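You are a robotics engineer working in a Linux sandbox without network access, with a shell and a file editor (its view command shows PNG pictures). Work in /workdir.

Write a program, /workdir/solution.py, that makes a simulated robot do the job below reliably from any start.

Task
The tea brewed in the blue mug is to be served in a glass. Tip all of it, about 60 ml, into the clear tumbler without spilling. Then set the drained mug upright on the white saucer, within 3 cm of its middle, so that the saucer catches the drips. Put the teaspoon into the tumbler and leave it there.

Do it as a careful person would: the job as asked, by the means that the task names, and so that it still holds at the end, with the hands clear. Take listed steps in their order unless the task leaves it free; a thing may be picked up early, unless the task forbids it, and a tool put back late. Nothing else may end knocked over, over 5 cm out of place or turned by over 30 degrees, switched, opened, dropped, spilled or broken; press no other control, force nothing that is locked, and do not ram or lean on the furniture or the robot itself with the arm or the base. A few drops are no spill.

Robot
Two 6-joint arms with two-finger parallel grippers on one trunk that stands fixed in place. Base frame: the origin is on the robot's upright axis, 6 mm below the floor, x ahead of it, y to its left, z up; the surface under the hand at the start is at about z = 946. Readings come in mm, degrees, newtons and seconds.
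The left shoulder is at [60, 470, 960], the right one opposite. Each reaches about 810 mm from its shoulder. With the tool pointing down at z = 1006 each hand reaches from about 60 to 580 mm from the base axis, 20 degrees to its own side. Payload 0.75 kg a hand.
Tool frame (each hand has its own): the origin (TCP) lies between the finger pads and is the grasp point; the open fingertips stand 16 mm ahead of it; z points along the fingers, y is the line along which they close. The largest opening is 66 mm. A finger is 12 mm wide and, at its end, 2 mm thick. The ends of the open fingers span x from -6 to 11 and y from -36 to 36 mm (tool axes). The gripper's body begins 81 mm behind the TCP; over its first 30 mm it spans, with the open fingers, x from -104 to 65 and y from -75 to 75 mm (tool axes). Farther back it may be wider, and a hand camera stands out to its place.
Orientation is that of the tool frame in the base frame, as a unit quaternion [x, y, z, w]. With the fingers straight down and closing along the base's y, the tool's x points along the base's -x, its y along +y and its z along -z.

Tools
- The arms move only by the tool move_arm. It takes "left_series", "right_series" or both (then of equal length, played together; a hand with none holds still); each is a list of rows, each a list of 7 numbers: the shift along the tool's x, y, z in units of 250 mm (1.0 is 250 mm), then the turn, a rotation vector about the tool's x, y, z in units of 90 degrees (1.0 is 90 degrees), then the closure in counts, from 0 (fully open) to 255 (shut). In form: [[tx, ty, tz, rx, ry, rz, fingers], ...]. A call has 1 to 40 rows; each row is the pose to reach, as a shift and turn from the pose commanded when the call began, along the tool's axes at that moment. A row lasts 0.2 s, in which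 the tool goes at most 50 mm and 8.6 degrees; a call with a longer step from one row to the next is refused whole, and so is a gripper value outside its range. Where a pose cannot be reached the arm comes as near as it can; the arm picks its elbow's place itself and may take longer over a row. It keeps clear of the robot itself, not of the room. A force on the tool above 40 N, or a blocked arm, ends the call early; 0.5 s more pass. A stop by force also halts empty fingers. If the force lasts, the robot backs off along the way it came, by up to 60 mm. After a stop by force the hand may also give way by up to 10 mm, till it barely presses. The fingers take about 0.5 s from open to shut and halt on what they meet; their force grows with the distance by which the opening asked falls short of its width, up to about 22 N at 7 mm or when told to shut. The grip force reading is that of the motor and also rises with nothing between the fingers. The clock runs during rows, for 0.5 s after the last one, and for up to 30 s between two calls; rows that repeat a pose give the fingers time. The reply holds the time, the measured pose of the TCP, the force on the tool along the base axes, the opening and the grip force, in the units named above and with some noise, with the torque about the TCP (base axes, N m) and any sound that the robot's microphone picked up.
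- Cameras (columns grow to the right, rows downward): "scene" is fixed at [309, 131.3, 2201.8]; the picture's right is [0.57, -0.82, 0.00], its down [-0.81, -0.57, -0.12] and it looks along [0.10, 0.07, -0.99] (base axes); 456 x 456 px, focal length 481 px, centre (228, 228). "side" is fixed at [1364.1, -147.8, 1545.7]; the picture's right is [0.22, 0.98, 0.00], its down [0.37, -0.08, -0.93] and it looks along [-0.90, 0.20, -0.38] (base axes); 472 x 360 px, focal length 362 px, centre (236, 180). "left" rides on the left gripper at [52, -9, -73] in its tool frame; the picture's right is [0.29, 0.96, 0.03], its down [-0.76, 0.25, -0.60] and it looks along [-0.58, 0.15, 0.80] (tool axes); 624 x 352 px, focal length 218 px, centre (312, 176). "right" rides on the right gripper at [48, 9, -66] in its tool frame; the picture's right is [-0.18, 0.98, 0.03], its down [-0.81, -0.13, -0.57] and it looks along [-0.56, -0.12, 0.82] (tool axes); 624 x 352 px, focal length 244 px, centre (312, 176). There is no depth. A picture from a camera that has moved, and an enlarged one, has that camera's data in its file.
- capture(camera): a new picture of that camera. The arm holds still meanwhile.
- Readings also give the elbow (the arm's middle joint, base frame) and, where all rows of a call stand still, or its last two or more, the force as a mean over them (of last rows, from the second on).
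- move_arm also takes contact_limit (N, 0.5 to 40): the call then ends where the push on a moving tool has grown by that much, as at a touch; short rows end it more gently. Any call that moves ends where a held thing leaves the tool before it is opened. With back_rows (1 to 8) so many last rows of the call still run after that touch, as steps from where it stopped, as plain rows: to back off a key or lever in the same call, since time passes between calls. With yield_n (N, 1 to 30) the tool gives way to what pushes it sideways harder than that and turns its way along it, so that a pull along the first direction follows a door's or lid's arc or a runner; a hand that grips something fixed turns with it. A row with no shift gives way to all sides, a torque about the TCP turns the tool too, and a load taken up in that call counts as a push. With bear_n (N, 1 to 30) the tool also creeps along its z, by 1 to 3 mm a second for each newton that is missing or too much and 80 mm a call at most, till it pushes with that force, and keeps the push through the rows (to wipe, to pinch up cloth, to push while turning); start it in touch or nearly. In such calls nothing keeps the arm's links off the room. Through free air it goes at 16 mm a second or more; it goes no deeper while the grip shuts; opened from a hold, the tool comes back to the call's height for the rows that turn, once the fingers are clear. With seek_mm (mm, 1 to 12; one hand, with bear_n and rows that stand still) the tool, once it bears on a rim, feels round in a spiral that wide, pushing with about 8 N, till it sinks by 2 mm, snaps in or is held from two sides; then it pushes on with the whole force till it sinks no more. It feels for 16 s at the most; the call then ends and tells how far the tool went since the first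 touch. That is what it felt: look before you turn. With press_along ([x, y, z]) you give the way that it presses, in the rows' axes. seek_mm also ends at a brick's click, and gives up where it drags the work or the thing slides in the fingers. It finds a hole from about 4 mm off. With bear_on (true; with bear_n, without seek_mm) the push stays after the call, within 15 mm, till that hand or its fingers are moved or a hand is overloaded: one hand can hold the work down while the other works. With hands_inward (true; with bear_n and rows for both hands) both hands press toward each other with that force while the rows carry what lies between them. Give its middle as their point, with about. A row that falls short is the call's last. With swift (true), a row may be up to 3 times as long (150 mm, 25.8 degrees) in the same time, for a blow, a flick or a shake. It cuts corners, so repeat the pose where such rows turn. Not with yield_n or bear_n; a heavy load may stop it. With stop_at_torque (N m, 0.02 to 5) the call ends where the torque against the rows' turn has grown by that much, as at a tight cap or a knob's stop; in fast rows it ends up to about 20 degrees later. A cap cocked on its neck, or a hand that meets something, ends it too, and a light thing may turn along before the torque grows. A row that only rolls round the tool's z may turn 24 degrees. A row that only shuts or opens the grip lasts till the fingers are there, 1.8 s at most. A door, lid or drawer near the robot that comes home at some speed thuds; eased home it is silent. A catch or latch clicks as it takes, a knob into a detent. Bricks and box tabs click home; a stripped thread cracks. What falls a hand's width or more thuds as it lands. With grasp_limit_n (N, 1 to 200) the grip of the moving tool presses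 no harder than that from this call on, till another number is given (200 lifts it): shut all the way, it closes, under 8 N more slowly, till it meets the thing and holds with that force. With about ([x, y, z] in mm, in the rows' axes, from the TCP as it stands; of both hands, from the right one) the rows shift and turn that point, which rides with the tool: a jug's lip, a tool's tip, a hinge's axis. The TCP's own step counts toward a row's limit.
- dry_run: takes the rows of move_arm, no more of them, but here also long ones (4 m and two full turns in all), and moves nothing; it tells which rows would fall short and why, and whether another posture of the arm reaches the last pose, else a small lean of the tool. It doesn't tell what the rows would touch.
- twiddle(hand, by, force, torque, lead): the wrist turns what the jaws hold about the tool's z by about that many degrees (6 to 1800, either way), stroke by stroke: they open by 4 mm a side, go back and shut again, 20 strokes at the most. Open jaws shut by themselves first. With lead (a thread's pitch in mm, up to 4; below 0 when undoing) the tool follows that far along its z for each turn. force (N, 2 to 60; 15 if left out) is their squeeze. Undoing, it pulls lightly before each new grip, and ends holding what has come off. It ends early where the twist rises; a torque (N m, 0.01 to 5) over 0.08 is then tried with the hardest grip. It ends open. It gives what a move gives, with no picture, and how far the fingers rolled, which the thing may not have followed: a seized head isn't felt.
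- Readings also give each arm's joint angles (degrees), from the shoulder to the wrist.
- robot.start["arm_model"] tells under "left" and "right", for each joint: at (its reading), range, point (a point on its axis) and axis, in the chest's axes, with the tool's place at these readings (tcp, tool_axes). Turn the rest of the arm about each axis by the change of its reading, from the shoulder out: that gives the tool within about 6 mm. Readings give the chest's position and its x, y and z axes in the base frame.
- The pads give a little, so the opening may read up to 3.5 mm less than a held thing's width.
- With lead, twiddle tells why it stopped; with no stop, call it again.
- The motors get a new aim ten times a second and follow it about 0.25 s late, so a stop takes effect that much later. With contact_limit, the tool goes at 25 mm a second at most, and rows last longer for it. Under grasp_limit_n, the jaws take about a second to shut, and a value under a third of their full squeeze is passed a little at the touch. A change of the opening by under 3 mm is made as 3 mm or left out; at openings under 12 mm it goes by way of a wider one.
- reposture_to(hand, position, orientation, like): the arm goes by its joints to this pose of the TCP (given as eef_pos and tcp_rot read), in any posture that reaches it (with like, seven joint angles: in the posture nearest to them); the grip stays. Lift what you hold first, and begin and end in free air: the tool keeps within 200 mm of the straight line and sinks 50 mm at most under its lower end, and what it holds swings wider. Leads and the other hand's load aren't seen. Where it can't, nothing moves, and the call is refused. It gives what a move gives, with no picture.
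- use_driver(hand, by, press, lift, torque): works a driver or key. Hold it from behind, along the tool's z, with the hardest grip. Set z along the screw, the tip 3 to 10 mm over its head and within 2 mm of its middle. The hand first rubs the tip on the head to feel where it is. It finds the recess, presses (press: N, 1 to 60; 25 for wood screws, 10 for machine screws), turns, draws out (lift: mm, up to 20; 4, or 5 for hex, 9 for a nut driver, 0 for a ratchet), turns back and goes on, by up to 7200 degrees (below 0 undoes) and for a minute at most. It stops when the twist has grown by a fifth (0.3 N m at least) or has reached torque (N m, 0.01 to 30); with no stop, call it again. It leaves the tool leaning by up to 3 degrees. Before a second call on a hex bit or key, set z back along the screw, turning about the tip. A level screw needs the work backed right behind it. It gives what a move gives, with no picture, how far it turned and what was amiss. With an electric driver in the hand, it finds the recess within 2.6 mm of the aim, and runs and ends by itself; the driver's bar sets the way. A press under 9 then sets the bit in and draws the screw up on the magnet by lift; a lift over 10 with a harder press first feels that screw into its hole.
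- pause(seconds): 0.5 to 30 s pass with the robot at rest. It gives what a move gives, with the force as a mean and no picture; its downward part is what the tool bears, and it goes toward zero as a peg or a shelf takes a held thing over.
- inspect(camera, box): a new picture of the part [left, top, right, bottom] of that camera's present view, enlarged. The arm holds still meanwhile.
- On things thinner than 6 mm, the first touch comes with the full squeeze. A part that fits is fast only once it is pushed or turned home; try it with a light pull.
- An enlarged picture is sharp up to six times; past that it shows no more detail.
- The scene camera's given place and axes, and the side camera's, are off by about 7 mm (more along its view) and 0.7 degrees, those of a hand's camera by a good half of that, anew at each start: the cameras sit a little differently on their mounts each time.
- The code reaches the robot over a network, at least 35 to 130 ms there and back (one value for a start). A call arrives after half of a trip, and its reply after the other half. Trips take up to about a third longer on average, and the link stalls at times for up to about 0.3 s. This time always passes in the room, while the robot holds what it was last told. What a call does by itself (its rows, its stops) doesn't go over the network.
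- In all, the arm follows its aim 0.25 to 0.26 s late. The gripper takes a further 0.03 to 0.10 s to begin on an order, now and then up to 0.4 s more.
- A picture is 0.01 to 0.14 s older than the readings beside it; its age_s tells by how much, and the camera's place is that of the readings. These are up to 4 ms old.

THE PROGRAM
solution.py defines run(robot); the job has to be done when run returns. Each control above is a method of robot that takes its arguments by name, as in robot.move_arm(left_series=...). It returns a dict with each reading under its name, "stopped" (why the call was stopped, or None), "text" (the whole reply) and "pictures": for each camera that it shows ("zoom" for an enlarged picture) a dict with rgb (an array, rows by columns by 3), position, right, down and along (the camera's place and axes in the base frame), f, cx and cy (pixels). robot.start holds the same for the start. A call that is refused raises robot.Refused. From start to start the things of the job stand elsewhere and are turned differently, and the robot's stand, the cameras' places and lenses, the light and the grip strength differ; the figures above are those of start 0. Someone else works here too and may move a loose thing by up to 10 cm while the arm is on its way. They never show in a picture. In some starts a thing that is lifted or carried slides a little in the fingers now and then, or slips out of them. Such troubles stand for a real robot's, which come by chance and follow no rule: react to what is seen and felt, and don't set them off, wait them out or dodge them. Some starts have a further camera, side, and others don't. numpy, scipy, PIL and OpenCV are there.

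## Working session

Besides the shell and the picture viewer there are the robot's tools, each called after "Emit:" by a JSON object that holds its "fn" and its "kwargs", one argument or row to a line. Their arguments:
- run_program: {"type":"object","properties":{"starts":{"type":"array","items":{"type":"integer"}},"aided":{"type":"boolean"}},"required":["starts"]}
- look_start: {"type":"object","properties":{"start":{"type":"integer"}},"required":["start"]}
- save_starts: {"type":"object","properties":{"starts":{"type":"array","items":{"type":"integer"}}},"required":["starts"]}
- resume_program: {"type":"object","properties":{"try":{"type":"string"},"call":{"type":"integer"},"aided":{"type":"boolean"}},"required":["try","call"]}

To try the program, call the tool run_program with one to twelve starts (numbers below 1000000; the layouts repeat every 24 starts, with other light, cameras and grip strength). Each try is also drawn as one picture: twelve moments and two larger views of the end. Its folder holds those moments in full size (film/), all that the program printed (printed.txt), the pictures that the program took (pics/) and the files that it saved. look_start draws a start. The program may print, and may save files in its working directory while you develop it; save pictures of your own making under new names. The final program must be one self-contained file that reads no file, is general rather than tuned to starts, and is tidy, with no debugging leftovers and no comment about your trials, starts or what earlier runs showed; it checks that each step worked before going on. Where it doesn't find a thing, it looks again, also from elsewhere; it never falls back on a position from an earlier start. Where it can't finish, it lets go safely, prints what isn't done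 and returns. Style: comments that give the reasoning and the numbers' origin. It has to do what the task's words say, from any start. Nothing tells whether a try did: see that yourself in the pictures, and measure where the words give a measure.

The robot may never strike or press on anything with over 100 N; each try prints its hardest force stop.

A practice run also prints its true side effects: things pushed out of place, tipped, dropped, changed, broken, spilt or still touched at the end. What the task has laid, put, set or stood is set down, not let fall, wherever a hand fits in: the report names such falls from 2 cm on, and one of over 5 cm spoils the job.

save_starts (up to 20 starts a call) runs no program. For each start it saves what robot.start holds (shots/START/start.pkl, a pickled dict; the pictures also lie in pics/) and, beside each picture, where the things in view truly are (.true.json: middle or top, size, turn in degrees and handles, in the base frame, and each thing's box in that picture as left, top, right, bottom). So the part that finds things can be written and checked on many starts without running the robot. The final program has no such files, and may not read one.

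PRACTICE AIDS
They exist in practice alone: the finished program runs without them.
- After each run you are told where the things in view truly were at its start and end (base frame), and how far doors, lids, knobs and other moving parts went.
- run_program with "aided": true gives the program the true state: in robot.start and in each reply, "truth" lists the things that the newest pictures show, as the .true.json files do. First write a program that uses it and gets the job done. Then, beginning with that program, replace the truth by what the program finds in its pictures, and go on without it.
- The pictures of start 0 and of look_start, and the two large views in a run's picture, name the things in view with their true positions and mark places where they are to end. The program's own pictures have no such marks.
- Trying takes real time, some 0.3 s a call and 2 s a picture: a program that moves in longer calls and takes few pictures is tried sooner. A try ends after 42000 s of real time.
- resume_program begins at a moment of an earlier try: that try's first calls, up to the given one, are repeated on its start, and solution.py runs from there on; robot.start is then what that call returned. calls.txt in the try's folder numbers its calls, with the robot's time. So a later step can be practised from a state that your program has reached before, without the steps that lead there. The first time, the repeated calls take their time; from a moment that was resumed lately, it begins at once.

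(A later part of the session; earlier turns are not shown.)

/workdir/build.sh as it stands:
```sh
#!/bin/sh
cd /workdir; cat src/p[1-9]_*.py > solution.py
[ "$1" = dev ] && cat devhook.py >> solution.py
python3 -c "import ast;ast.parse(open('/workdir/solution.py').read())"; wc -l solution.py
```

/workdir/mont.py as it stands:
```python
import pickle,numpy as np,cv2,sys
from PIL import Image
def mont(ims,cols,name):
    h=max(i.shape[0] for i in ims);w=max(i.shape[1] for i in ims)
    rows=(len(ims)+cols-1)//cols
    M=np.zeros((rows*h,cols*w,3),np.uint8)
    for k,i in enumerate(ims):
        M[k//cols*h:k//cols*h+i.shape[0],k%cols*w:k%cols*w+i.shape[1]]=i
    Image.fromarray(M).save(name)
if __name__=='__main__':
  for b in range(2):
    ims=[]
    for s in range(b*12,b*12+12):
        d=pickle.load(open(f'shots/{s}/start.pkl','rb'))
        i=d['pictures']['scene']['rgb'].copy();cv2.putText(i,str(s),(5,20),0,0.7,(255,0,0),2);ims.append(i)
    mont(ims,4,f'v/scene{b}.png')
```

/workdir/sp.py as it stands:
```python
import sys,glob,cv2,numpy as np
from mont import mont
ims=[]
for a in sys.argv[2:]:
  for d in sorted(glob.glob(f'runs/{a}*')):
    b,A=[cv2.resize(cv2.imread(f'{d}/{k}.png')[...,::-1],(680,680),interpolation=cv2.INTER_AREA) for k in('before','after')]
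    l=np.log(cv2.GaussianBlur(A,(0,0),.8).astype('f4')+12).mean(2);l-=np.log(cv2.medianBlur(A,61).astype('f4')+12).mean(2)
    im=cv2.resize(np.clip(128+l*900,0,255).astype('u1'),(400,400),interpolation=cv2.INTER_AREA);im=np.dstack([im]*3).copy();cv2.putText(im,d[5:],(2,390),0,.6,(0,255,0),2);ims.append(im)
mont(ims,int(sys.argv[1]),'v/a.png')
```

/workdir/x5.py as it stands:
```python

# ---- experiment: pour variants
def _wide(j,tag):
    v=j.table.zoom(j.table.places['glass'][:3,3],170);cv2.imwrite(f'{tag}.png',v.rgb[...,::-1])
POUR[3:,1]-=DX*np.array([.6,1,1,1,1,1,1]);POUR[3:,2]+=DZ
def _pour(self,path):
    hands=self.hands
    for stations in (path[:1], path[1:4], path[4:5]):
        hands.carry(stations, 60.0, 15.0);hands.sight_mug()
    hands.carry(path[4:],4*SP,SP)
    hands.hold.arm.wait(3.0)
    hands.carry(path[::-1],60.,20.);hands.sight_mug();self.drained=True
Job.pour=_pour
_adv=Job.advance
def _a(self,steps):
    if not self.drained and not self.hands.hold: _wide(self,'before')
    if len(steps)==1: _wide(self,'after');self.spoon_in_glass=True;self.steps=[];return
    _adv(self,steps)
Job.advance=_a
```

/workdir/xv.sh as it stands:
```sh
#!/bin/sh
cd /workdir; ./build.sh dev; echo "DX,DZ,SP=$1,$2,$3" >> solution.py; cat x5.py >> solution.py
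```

Emit:
{"fn": "run_program", "kwargs": {
  "starts": [10,15,14,11],
  "aided": true
}}

```text
start 10: the program ran to its end; ended at 79 s after 74 calls; force stops 0; side effects: none; picture: runs/029_start10/film.png
truly, at the start (base frame, mm): blue mug middle [670.0, -340.0, 989.0], turned -98.0 degrees; tumbler middle [483.0, -170.0, 987.0], turned -164.0 degrees; saucer middle [436.0, -419.0, 951.0], turned 15.0 degrees; teaspoon middle [508.0, -41.0, 948.0], turned 116.0 degrees; bamboo trivet middle [404.0, -761.0, 945.0], turned -85.0 degrees
truly, at the end (base frame, mm): blue mug middle [422.0, -432.0, 995.0], turned -126.0 degrees; tumbler middle [483.0, -170.0, 987.0], turned -164.0 degrees; saucer middle [436.0, -419.0, 951.0], turned 15.0 degrees; teaspoon middle [508.0, -41.0, 948.0], turned 116.0 degrees; bamboo trivet middle [404.0, -761.0, 945.0], turned -85.0 degrees
truly, parts that move: near cable flap turns from 0 (shut) to 100 (open) degrees: -0 at the start, -0 to -0 on the way, -0 at the end; far cable flap turns from 0 (shut) to 100 (open) degrees: -0 at the start, -0 to -0 on the way, -0 at the end
Done.
clock 76.9 calls 74

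start 15: the program ran to its end; ended at 80 s after 76 calls; force stops 0; side effects: none; picture: runs/029_start15/film.png
truly, at the start (base frame, mm): blue mug middle [646.0, 167.0, 995.0], turned -77.0 degrees; tumbler middle [676.0, 357.0, 993.0], turned 161.0 degrees; saucer middle [471.0, -20.0, 957.0], turned 175.0 degrees; teaspoon middle [455.0, 479.0, 954.0], turned 126.0 degrees; bamboo trivet middle [521.0, -295.0, 952.0], turned -67.0 degrees
truly, at the end (base frame, mm): blue mug middle [460.0, -33.0, 1001.0], turned -130.0 degrees; tumbler middle [676.0, 357.0, 993.0], turned 161.0 degrees; saucer middle [471.0, -20.0, 957.0], turned 175.0 degrees; teaspoon middle [455.0, 479.0, 954.0], turned 126.0 degrees; bamboo trivet middle [521.0, -295.0, 952.0], turned -67.0 degrees
truly, parts that move: near cable flap turns from 0 (shut) to 100 (open) degrees: -0 at the start, -0 to -0 on the way, -0 at the end; far cable flap turns from 0 (shut) to 100 (open) degrees: -0 at the start, -0 to -0 on the way, -0 at the end
Done.
clock 78.4 calls 76

start 14: the program ran to its end; ended at 78 s after 74 calls; force stops 0; side effects: none; picture: runs/029_start14/film.png
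truly, at the start (base frame, mm): blue mug middle [613.0, 249.0, 994.0], turned -80.0 degrees; tumbler middle [640.0, 437.0, 993.0], turned -108.0 degrees; saucer middle [468.0, 30.0, 957.0], turned 11.0 degrees; teaspoon middle [423.0, 515.0, 954.0], turned 69.0 degrees; bamboo trivet middle [491.0, -192.0, 950.0], turned -62.0 degrees
truly, at the end (base frame, mm): blue mug middle [460.0, 12.0, 1000.0], turned -120.0 degrees; tumbler middle [640.0, 437.0, 993.0], turned -108.0 degrees; saucer middle [468.0, 30.0, 957.0], turned 11.0 degrees; teaspoon middle [423.0, 515.0, 954.0], turned 69.0 degrees; bamboo trivet middle [491.0, -192.0, 950.0], turned -62.0 degrees
truly, parts that move: near cable flap turns from 0 (shut) to 100 (open) degrees: -0 at the start, -0 to -0 on the way, -0 at the end; far cable flap turns from 0 (shut) to 100 (open) degrees: -0 at the start, -0 to -0 on the way, -0 at the end
Done.
clock 76.4 calls 74

start 11: the program ran to its end; ended at 86 s after 74 calls; force stops 0; side effects: none; picture: runs/029_start11/film.png
truly, at the start (base frame, mm): blue mug middle [705.0, 166.0, 995.0], turned -109.0 degrees; tumbler middle [703.0, 302.0, 994.0], turned 30.0 degrees; saucer middle [382.0, 52.0, 958.0], turned -124.0 degrees; teaspoon middle [625.0, 491.0, 955.0], turned -53.0 degrees; bamboo trivet middle [448.0, -263.0, 952.0], turned -133.0 degrees
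truly, at the end (base frame, mm): blue mug middle [376.0, 40.0, 1001.0], turned -105.0 degrees; tumbler middle [703.0, 302.0, 994.0], turned 30.0 degrees; saucer middle [382.0, 52.0, 958.0], turned -124.0 degrees; teaspoon middle [625.0, 491.0, 955.0], turned -53.0 degrees; bamboo trivet middle [448.0, -263.0, 952.0], turned -133.0 degrees
truly, parts that move: near cable flap turns from 0 (shut) to 100 (open) degrees: -0 at the start, -0 to -0 on the way, -0 at the end; far cable flap turns from 0 (shut) to 100 (open) degrees: -0 at the start, -0 to -0 on the way, -0 at the end
Done.
clock 83.5 calls 74
```

```bash
cd /workdir && ./xv.sh 12 3 5
```

```text
1856 solution.py
```

Emit:
{"fn": "run_program", "kwargs": {
  "starts": [10,15,14,11],
  "aided": true
}}

```text
start 10: the program ran to its end; ended at 87 s after 75 calls; force stops 0; side effects: none; picture: runs/030_start10/film.png
truly, at the start (base frame, mm): blue mug middle [670.0, -340.0, 989.0], turned -98.0 degrees; tumbler middle [483.0, -170.0, 987.0], turned -164.0 degrees; saucer middle [436.0, -419.0, 951.0], turned 15.0 degrees; teaspoon middle [508.0, -41.0, 948.0], turned 116.0 degrees; bamboo trivet middle [404.0, -761.0, 945.0], turned -85.0 degrees
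truly, at the end (base frame, mm): blue mug middle [423.0, -432.0, 995.0], turned -125.0 degrees; tumbler middle [483.0, -170.0, 987.0], turned -164.0 degrees; saucer middle [436.0, -419.0, 951.0], turned 15.0 degrees; teaspoon middle [508.0, -41.0, 948.0], turned 116.0 degrees; bamboo trivet middle [404.0, -761.0, 945.0], turned -85.0 degrees
truly, parts that move: near cable flap turns from 0 (shut) to 100 (open) degrees: -0 at the start, -0 to -0 on the way, -0 at the end; far cable flap turns from 0 (shut) to 100 (open) degrees: -0 at the start, -0 to -0 on the way, -0 at the end
Done.
clock 85.0 calls 75

start 15: the program ran to its end; ended at 88 s after 77 calls; force stops 0; side effects: none; picture: runs/030_start15/film.png
truly, at the start (base frame, mm): blue mug middle [646.0, 167.0, 995.0], turned -77.0 degrees; tumbler middle [676.0, 357.0, 993.0], turned 161.0 degrees; saucer middle [471.0, -20.0, 957.0], turned 175.0 degrees; teaspoon middle [455.0, 479.0, 954.0], turned 126.0 degrees; bamboo trivet middle [521.0, -295.0, 952.0], turned -67.0 degrees
truly, at the end (base frame, mm): blue mug middle [455.0, -35.0, 1001.0], turned -133.0 degrees; tumbler middle [676.0, 357.0, 993.0], turned 161.0 degrees; saucer middle [471.0, -20.0, 957.0], turned 175.0 degrees; teaspoon middle [455.0, 479.0, 954.0], turned 126.0 degrees; bamboo trivet middle [521.0, -295.0, 952.0], turned -67.0 degrees
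truly, parts that move: near cable flap turns from 0 (shut) to 100 (open) degrees: -0 at the start, -0 to -0 on the way, -0 at the end; far cable flap turns from 0 (shut) to 100 (open) degrees: -0 at the start, -0 to -0 on the way, -0 at the end
Done.
clock 86.2 calls 77

start 14: the program ran to its end; ended at 86 s after 74 calls; force stops 0; side effects: none; picture: runs/030_start14/film.png
truly, at the start (base frame, mm): blue mug middle [613.0, 249.0, 994.0], turned -80.0 degrees; tumbler middle [640.0, 437.0, 993.0], turned -108.0 degrees; saucer middle [468.0, 30.0, 957.0], turned 11.0 degrees; teaspoon middle [423.0, 515.0, 954.0], turned 69.0 degrees; bamboo trivet middle [491.0, -192.0, 950.0], turned -62.0 degrees
truly, at the end (base frame, mm): blue mug middle [458.0, 13.0, 1000.0], turned -121.0 degrees; tumbler middle [640.0, 437.0, 993.0], turned -108.0 degrees; saucer middle [468.0, 30.0, 957.0], turned 11.0 degrees; teaspoon middle [423.0, 515.0, 954.0], turned 69.0 degrees; bamboo trivet middle [491.0, -192.0, 950.0], turned -62.0 degrees
truly, parts that move: near cable flap turns from 0 (shut) to 100 (open) degrees: -0 at the start, -0 to -0 on the way, -0 at the end; far cable flap turns from 0 (shut) to 100 (open) degrees: -0 at the start, -0 to -0 on the way, -0 at the end
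Done.
clock 83.9 calls 74

start 11: the program ran to its end; ended at 93 s after 75 calls; force stops 0; side effects: none; picture: runs/030_start11/film.png
truly, at the start (base frame, mm): blue mug middle [705.0, 166.0, 995.0], turned -109.0 degrees; tumbler middle [703.0, 302.0, 994.0], turned 30.0 degrees; saucer middle [382.0, 52.0, 958.0], turned -124.0 degrees; teaspoon middle [625.0, 491.0, 955.0], turned -53.0 degrees; bamboo trivet middle [448.0, -263.0, 952.0], turned -133.0 degrees
truly, at the end (base frame, mm): blue mug middle [374.0, 33.0, 1001.0], turned -107.0 degrees; tumbler middle [703.0, 302.0, 994.0], turned 30.0 degrees; saucer middle [382.0, 52.0, 958.0], turned -124.0 degrees; teaspoon middle [625.0, 491.0, 955.0], turned -53.0 degrees; bamboo trivet middle [448.0, -263.0, 952.0], turned -133.0 degrees
truly, parts that move: near cable flap turns from 0 (shut) to 100 (open) degrees: -0 at the start, -0 to -0 on the way, -0 at the end; far cable flap turns from 0 (shut) to 100 (open) degrees: -0 at the start, -0 to -0 on the way, -0 at the end
Done.
clock 90.4 calls 75
```

```bash
cd /workdir && ./xv.sh 6 0 35
```

```text
1856 solution.py
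```

Emit:
{"fn": "run_program", "kwargs": {
  "starts": [10,15,14,11],
  "aided": true
}}

```text
start 10: the program ran to its end; ended at 78 s after 76 calls; force stops 0; side effects: none; picture: runs/031_start10/film.png
truly, at the start (base frame, mm): blue mug middle [670.0, -340.0, 989.0], turned -98.0 degrees; tumbler middle [483.0, -170.0, 987.0], turned -164.0 degrees; saucer middle [436.0, -419.0, 951.0], turned 15.0 degrees; teaspoon middle [508.0, -41.0, 948.0], turned 116.0 degrees; bamboo trivet middle [404.0, -761.0, 945.0], turned -85.0 degrees
truly, at the end (base frame, mm): blue mug middle [423.0, -434.0, 995.0], turned -125.0 degrees; tumbler middle [483.0, -170.0, 987.0], turned -164.0 degrees; saucer middle [436.0, -419.0, 951.0], turned 15.0 degrees; teaspoon middle [508.0, -41.0, 948.0], turned 116.0 degrees; bamboo trivet middle [404.0, -761.0, 945.0], turned -85.0 degrees
truly, parts that move: near cable flap turns from 0 (shut) to 100 (open) degrees: -0 at the start, -0 to -0 on the way, -0 at the end; far cable flap turns from 0 (shut) to 100 (open) degrees: -0 at the start, -0 to -0 on the way, -0 at the end
Done.
clock 75.4 calls 76

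start 15: the program ran to its end; ended at 77 s after 76 calls; force stops 0; side effects: none; picture: runs/031_start15/film.png
truly, at the start (base frame, mm): blue mug middle [646.0, 167.0, 995.0], turned -77.0 degrees; tumbler middle [676.0, 357.0, 993.0], turned 161.0 degrees; saucer middle [471.0, -20.0, 957.0], turned 175.0 degrees; teaspoon middle [455.0, 479.0, 954.0], turned 126.0 degrees; bamboo trivet middle [521.0, -295.0, 952.0], turned -67.0 degrees
truly, at the end (base frame, mm): blue mug middle [460.0, -37.0, 1001.0], turned -125.0 degrees; tumbler middle [676.0, 357.0, 993.0], turned 161.0 degrees; saucer middle [471.0, -20.0, 957.0], turned 175.0 degrees; teaspoon middle [455.0, 479.0, 954.0], turned 126.0 degrees; bamboo trivet middle [521.0, -295.0, 952.0], turned -67.0 degrees
truly, parts that move: near cable flap turns from 0 (shut) to 100 (open) degrees: -0 at the start, -0 to -0 on the way, -0 at the end; far cable flap turns from 0 (shut) to 100 (open) degrees: -0 at the start, -0 to -0 on the way, -0 at the end
Done.
clock 75.2 calls 76

start 14: the program ran to its end; ended at 74 s after 73 calls; force stops 0; side effects: none; picture: runs/031_start14/film.png
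truly, at the start (base frame, mm): blue mug middle [613.0, 249.0, 994.0], turned -80.0 degrees; tumbler middle [640.0, 437.0, 993.0], turned -108.0 degrees; saucer middle [468.0, 30.0, 957.0], turned 11.0 degrees; teaspoon middle [423.0, 515.0, 954.0], turned 69.0 degrees; bamboo trivet middle [491.0, -192.0, 950.0], turned -62.0 degrees
truly, at the end (base frame, mm): blue mug middle [461.0, 14.0, 1000.0], turned -121.0 degrees; tumbler middle [640.0, 437.0, 993.0], turned -108.0 degrees; saucer middle [468.0, 30.0, 957.0], turned 11.0 degrees; teaspoon middle [423.0, 515.0, 954.0], turned 69.0 degrees; bamboo trivet middle [491.0, -192.0, 950.0], turned -62.0 degrees
truly, parts that move: near cable flap turns from 0 (shut) to 100 (open) degrees: -0 at the start, -0 to -0 on the way, -0 at the end; far cable flap turns from 0 (shut) to 100 (open) degrees: -0 at the start, -0 to -0 on the way, -0 at the end
Done.
clock 71.9 calls 73

start 11: the program ran to its end; ended at 81 s after 73 calls; force stops 0; side effects: none; picture: runs/031_start11/film.png
truly, at the start (base frame, mm): blue mug middle [705.0, 166.0, 995.0], turned -109.0 degrees; tumbler middle [703.0, 302.0, 994.0], turned 30.0 degrees; saucer middle [382.0, 52.0, 958.0], turned -124.0 degrees; teaspoon middle [625.0, 491.0, 955.0], turned -53.0 degrees; bamboo trivet middle [448.0, -263.0, 952.0], turned -133.0 degrees
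truly, at the end (base frame, mm): blue mug middle [376.0, 34.0, 1001.0], turned -94.0 degrees; tumbler middle [703.0, 302.0, 994.0], turned 30.0 degrees; saucer middle [382.0, 52.0, 958.0], turned -124.0 degrees; teaspoon middle [625.0, 491.0, 955.0], turned -53.0 degrees; bamboo trivet middle [448.0, -263.0, 952.0], turned -133.0 degrees
truly, parts that move: near cable flap turns from 0 (shut) to 100 (open) degrees: -0 at the start, -0 to -0 on the way, -0 at the end; far cable flap turns from 0 (shut) to 100 (open) degrees: -0 at the start, -0 to -0 on the way, -0 at the end
Done.
clock 78.5 calls 73
```

```bash
cd /workdir && python3 sp.py 4 030 029 031
```

```text
(no output)
```

View /workdir/v/a.png

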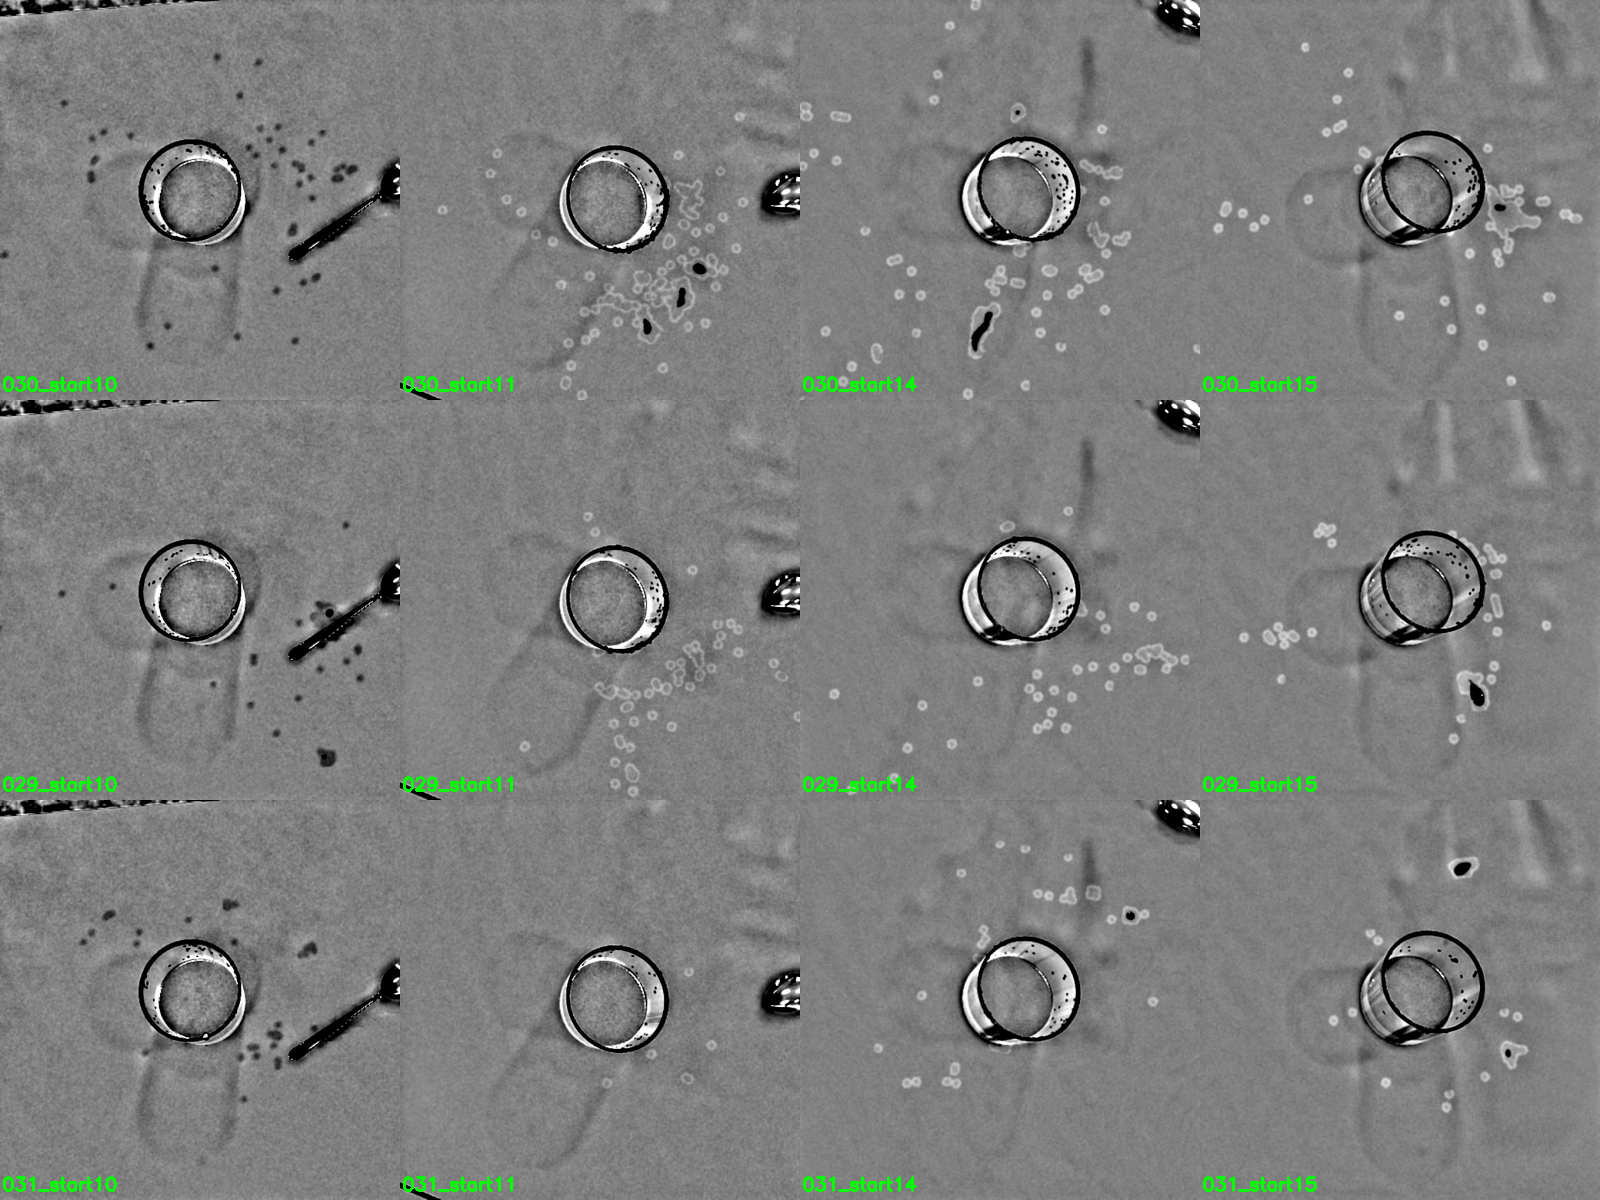

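```bash
cd /workdir && sed -i 's/^    hands=self.hands$/    hands=self.hands;path=shift(*DY*unit(np.cross(UP,path[-1][:3,2])))@path/' x5.py && sed -i 's/DX,DZ,SP=$1,$2,$3/DX,DZ,SP,DY=$1,$2,$3,$4/' xv.sh && ./xv.sh 5 2 27 15
```

```text
1856 solution.py
```

Emit:
{"fn": "run_program", "kwargs": {
  "starts": [10,14],
  "aided": true
}}

```text
start 10: the program ran to its end; ended at 77 s after 74 calls; force stops 0; side effects: none; picture: runs/032_start10/film.png
truly, at the start (base frame, mm): blue mug middle [670.0, -340.0, 989.0], turned -98.0 degrees; tumbler middle [483.0, -170.0, 987.0], turned -164.0 degrees; saucer middle [436.0, -419.0, 951.0], turned 15.0 degrees; teaspoon middle [508.0, -41.0, 948.0], turned 116.0 degrees; bamboo trivet middle [404.0, -761.0, 945.0], turned -85.0 degrees
truly, at the end (base frame, mm): blue mug middle [423.0, -432.0, 995.0], turned -125.0 degrees; tumbler middle [483.0, -170.0, 987.0], turned -164.0 degrees; saucer middle [436.0, -419.0, 951.0], turned 15.0 degrees; teaspoon middle [508.0, -41.0, 948.0], turned 116.0 degrees; bamboo trivet middle [404.0, -761.0, 945.0], turned -85.0 degrees
truly, parts that move: near cable flap turns from 0 (shut) to 100 (open) degrees: -0 at the start, -0 to -0 on the way, -0 at the end; far cable flap turns from 0 (shut) to 100 (open) degrees: -0 at the start, -0 to -0 on the way, -0 at the end
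Done.
clock 74.9 calls 74

start 14: the program ran to its end; ended at 77 s after 76 calls; force stops 0; side effects: none; picture: runs/032_start14/film.png
truly, at the start (base frame, mm): blue mug middle [613.0, 249.0, 994.0], turned -80.0 degrees; tumbler middle [640.0, 437.0, 993.0], turned -108.0 degrees; saucer middle [468.0, 30.0, 957.0], turned 11.0 degrees; teaspoon middle [423.0, 515.0, 954.0], turned 69.0 degrees; bamboo trivet middle [491.0, -192.0, 950.0], turned -62.0 degrees
truly, at the end (base frame, mm): blue mug middle [461.0, 15.0, 1000.0], turned -122.0 degrees; tumbler middle [640.0, 437.0, 993.0], turned -108.0 degrees; saucer middle [468.0, 30.0, 957.0], turned 11.0 degrees; teaspoon middle [423.0, 515.0, 954.0], turned 69.0 degrees; bamboo trivet middle [491.0, -192.0, 950.0], turned -62.0 degrees
truly, parts that move: near cable flap turns from 0 (shut) to 100 (open) degrees: -0 at the start, -0 to -0 on the way, -0 at the end; far cable flap turns from 0 (shut) to 100 (open) degrees: -0 at the start, -0 to -0 on the way, -0 at the end
Done.
clock 74.8 calls 76
```

```bash
cd /workdir && ./xv.sh 20 5 27 0
```

```text
1856 solution.py
```

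Emit:
{"fn": "run_program", "kwargs": {
  "starts": [10,14],
  "aided": true
}}

```text
start 10: the program ran to its end; ended at 77 s after 74 calls; force stops 0; side effects: none; picture: runs/033_start10/film.png
truly, at the start (base frame, mm): blue mug middle [670.0, -340.0, 989.0], turned -98.0 degrees; tumbler middle [483.0, -170.0, 987.0], turned -164.0 degrees; saucer middle [436.0, -419.0, 951.0], turned 15.0 degrees; teaspoon middle [508.0, -41.0, 948.0], turned 116.0 degrees; bamboo trivet middle [404.0, -761.0, 945.0], turned -85.0 degrees
truly, at the end (base frame, mm): blue mug middle [425.0, -431.0, 995.0], turned -125.0 degrees; tumbler middle [483.0, -170.0, 987.0], turned -164.0 degrees; saucer middle [436.0, -419.0, 951.0], turned 15.0 degrees; teaspoon middle [508.0, -41.0, 948.0], turned 116.0 degrees; bamboo trivet middle [404.0, -761.0, 945.0], turned -85.0 degrees
truly, parts that move: near cable flap turns from 0 (shut) to 100 (open) degrees: -0 at the start, -0 to -0 on the way, -0 at the end; far cable flap turns from 0 (shut) to 100 (open) degrees: -0 at the start, -0 to -0 on the way, -0 at the end
Done.
clock 74.5 calls 74

start 14: the program ran to its end; ended at 74 s after 73 calls; force stops 0; side effects: none; picture: runs/033_start14/film.png
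truly, at the start (base frame, mm): blue mug middle [613.0, 249.0, 994.0], turned -80.0 degrees; tumbler middle [640.0, 437.0, 993.0], turned -108.0 degrees; saucer middle [468.0, 30.0, 957.0], turned 11.0 degrees; teaspoon middle [423.0, 515.0, 954.0], turned 69.0 degrees; bamboo trivet middle [491.0, -192.0, 950.0], turned -62.0 degrees
truly, at the end (base frame, mm): blue mug middle [460.0, 14.0, 1000.0], turned -122.0 degrees; tumbler middle [640.0, 437.0, 993.0], turned -108.0 degrees; saucer middle [468.0, 30.0, 957.0], turned 11.0 degrees; teaspoon middle [423.0, 515.0, 954.0], turned 69.0 degrees; bamboo trivet middle [491.0, -192.0, 950.0], turned -62.0 degrees
truly, parts that move: near cable flap turns from 0 (shut) to 100 (open) degrees: -0 at the start, -0 to -0 on the way, -0 at the end; far cable flap turns from 0 (shut) to 100 (open) degrees: -0 at the start, -0 to -0 on the way, -0 at the end
Done.
clock 72.5 calls 73
```

```bash
cd /workdir && ./xv.sh -10 0 27 0
```

```text
1856 solution.py
```

Emit:
{"fn": "run_program", "kwargs": {
  "starts": [10,14],
  "aided": true
}}

```text
start 10: the program ran to its end; ended at 79 s after 75 calls; force stops 0; side effects: none; picture: runs/034_start10/film.png
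truly, at the start (base frame, mm): blue mug middle [670.0, -340.0, 989.0], turned -98.0 degrees; tumbler middle [483.0, -170.0, 987.0], turned -164.0 degrees; saucer middle [436.0, -419.0, 951.0], turned 15.0 degrees; teaspoon middle [508.0, -41.0, 948.0], turned 116.0 degrees; bamboo trivet middle [404.0, -761.0, 945.0], turned -85.0 degrees
truly, at the end (base frame, mm): blue mug middle [424.0, -433.0, 995.0], turned -126.0 degrees; tumbler middle [483.0, -170.0, 987.0], turned -164.0 degrees; saucer middle [436.0, -419.0, 951.0], turned 15.0 degrees; teaspoon middle [508.0, -41.0, 948.0], turned 116.0 degrees; bamboo trivet middle [404.0, -761.0, 945.0], turned -85.0 degrees
truly, parts that move: near cable flap turns from 0 (shut) to 100 (open) degrees: -0 at the start, -0 to -0 on the way, -0 at the end; far cable flap turns from 0 (shut) to 100 (open) degrees: -0 at the start, -0 to -0 on the way, -0 at the end
Done.
clock 76.6 calls 75

start 14: the program ran to its end; ended at 78 s after 76 calls; force stops 0; side effects: none; picture: runs/034_start14/film.png
truly, at the start (base frame, mm): blue mug middle [613.0, 249.0, 994.0], turned -80.0 degrees; tumbler middle [640.0, 437.0, 993.0], turned -108.0 degrees; saucer middle [468.0, 30.0, 957.0], turned 11.0 degrees; teaspoon middle [423.0, 515.0, 954.0], turned 69.0 degrees; bamboo trivet middle [491.0, -192.0, 950.0], turned -62.0 degrees
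truly, at the end (base frame, mm): blue mug middle [459.0, 13.0, 1000.0], turned -120.0 degrees; tumbler middle [640.0, 437.0, 993.0], turned -108.0 degrees; saucer middle [468.0, 30.0, 957.0], turned 11.0 degrees; teaspoon middle [423.0, 515.0, 954.0], turned 69.0 degrees; bamboo trivet middle [491.0, -192.0, 950.0], turned -62.0 degrees
truly, parts that move: near cable flap turns from 0 (shut) to 100 (open) degrees: -0 at the start, -0 to -0 on the way, -0 at the end; far cable flap turns from 0 (shut) to 100 (open) degrees: -0 at the start, -0 to -0 on the way, -0 at the end
Done.
clock 76.2 calls 76
```

```bash
cd /workdir && python3 sp.py 4 032 033 034
```

```text
(no output)
```

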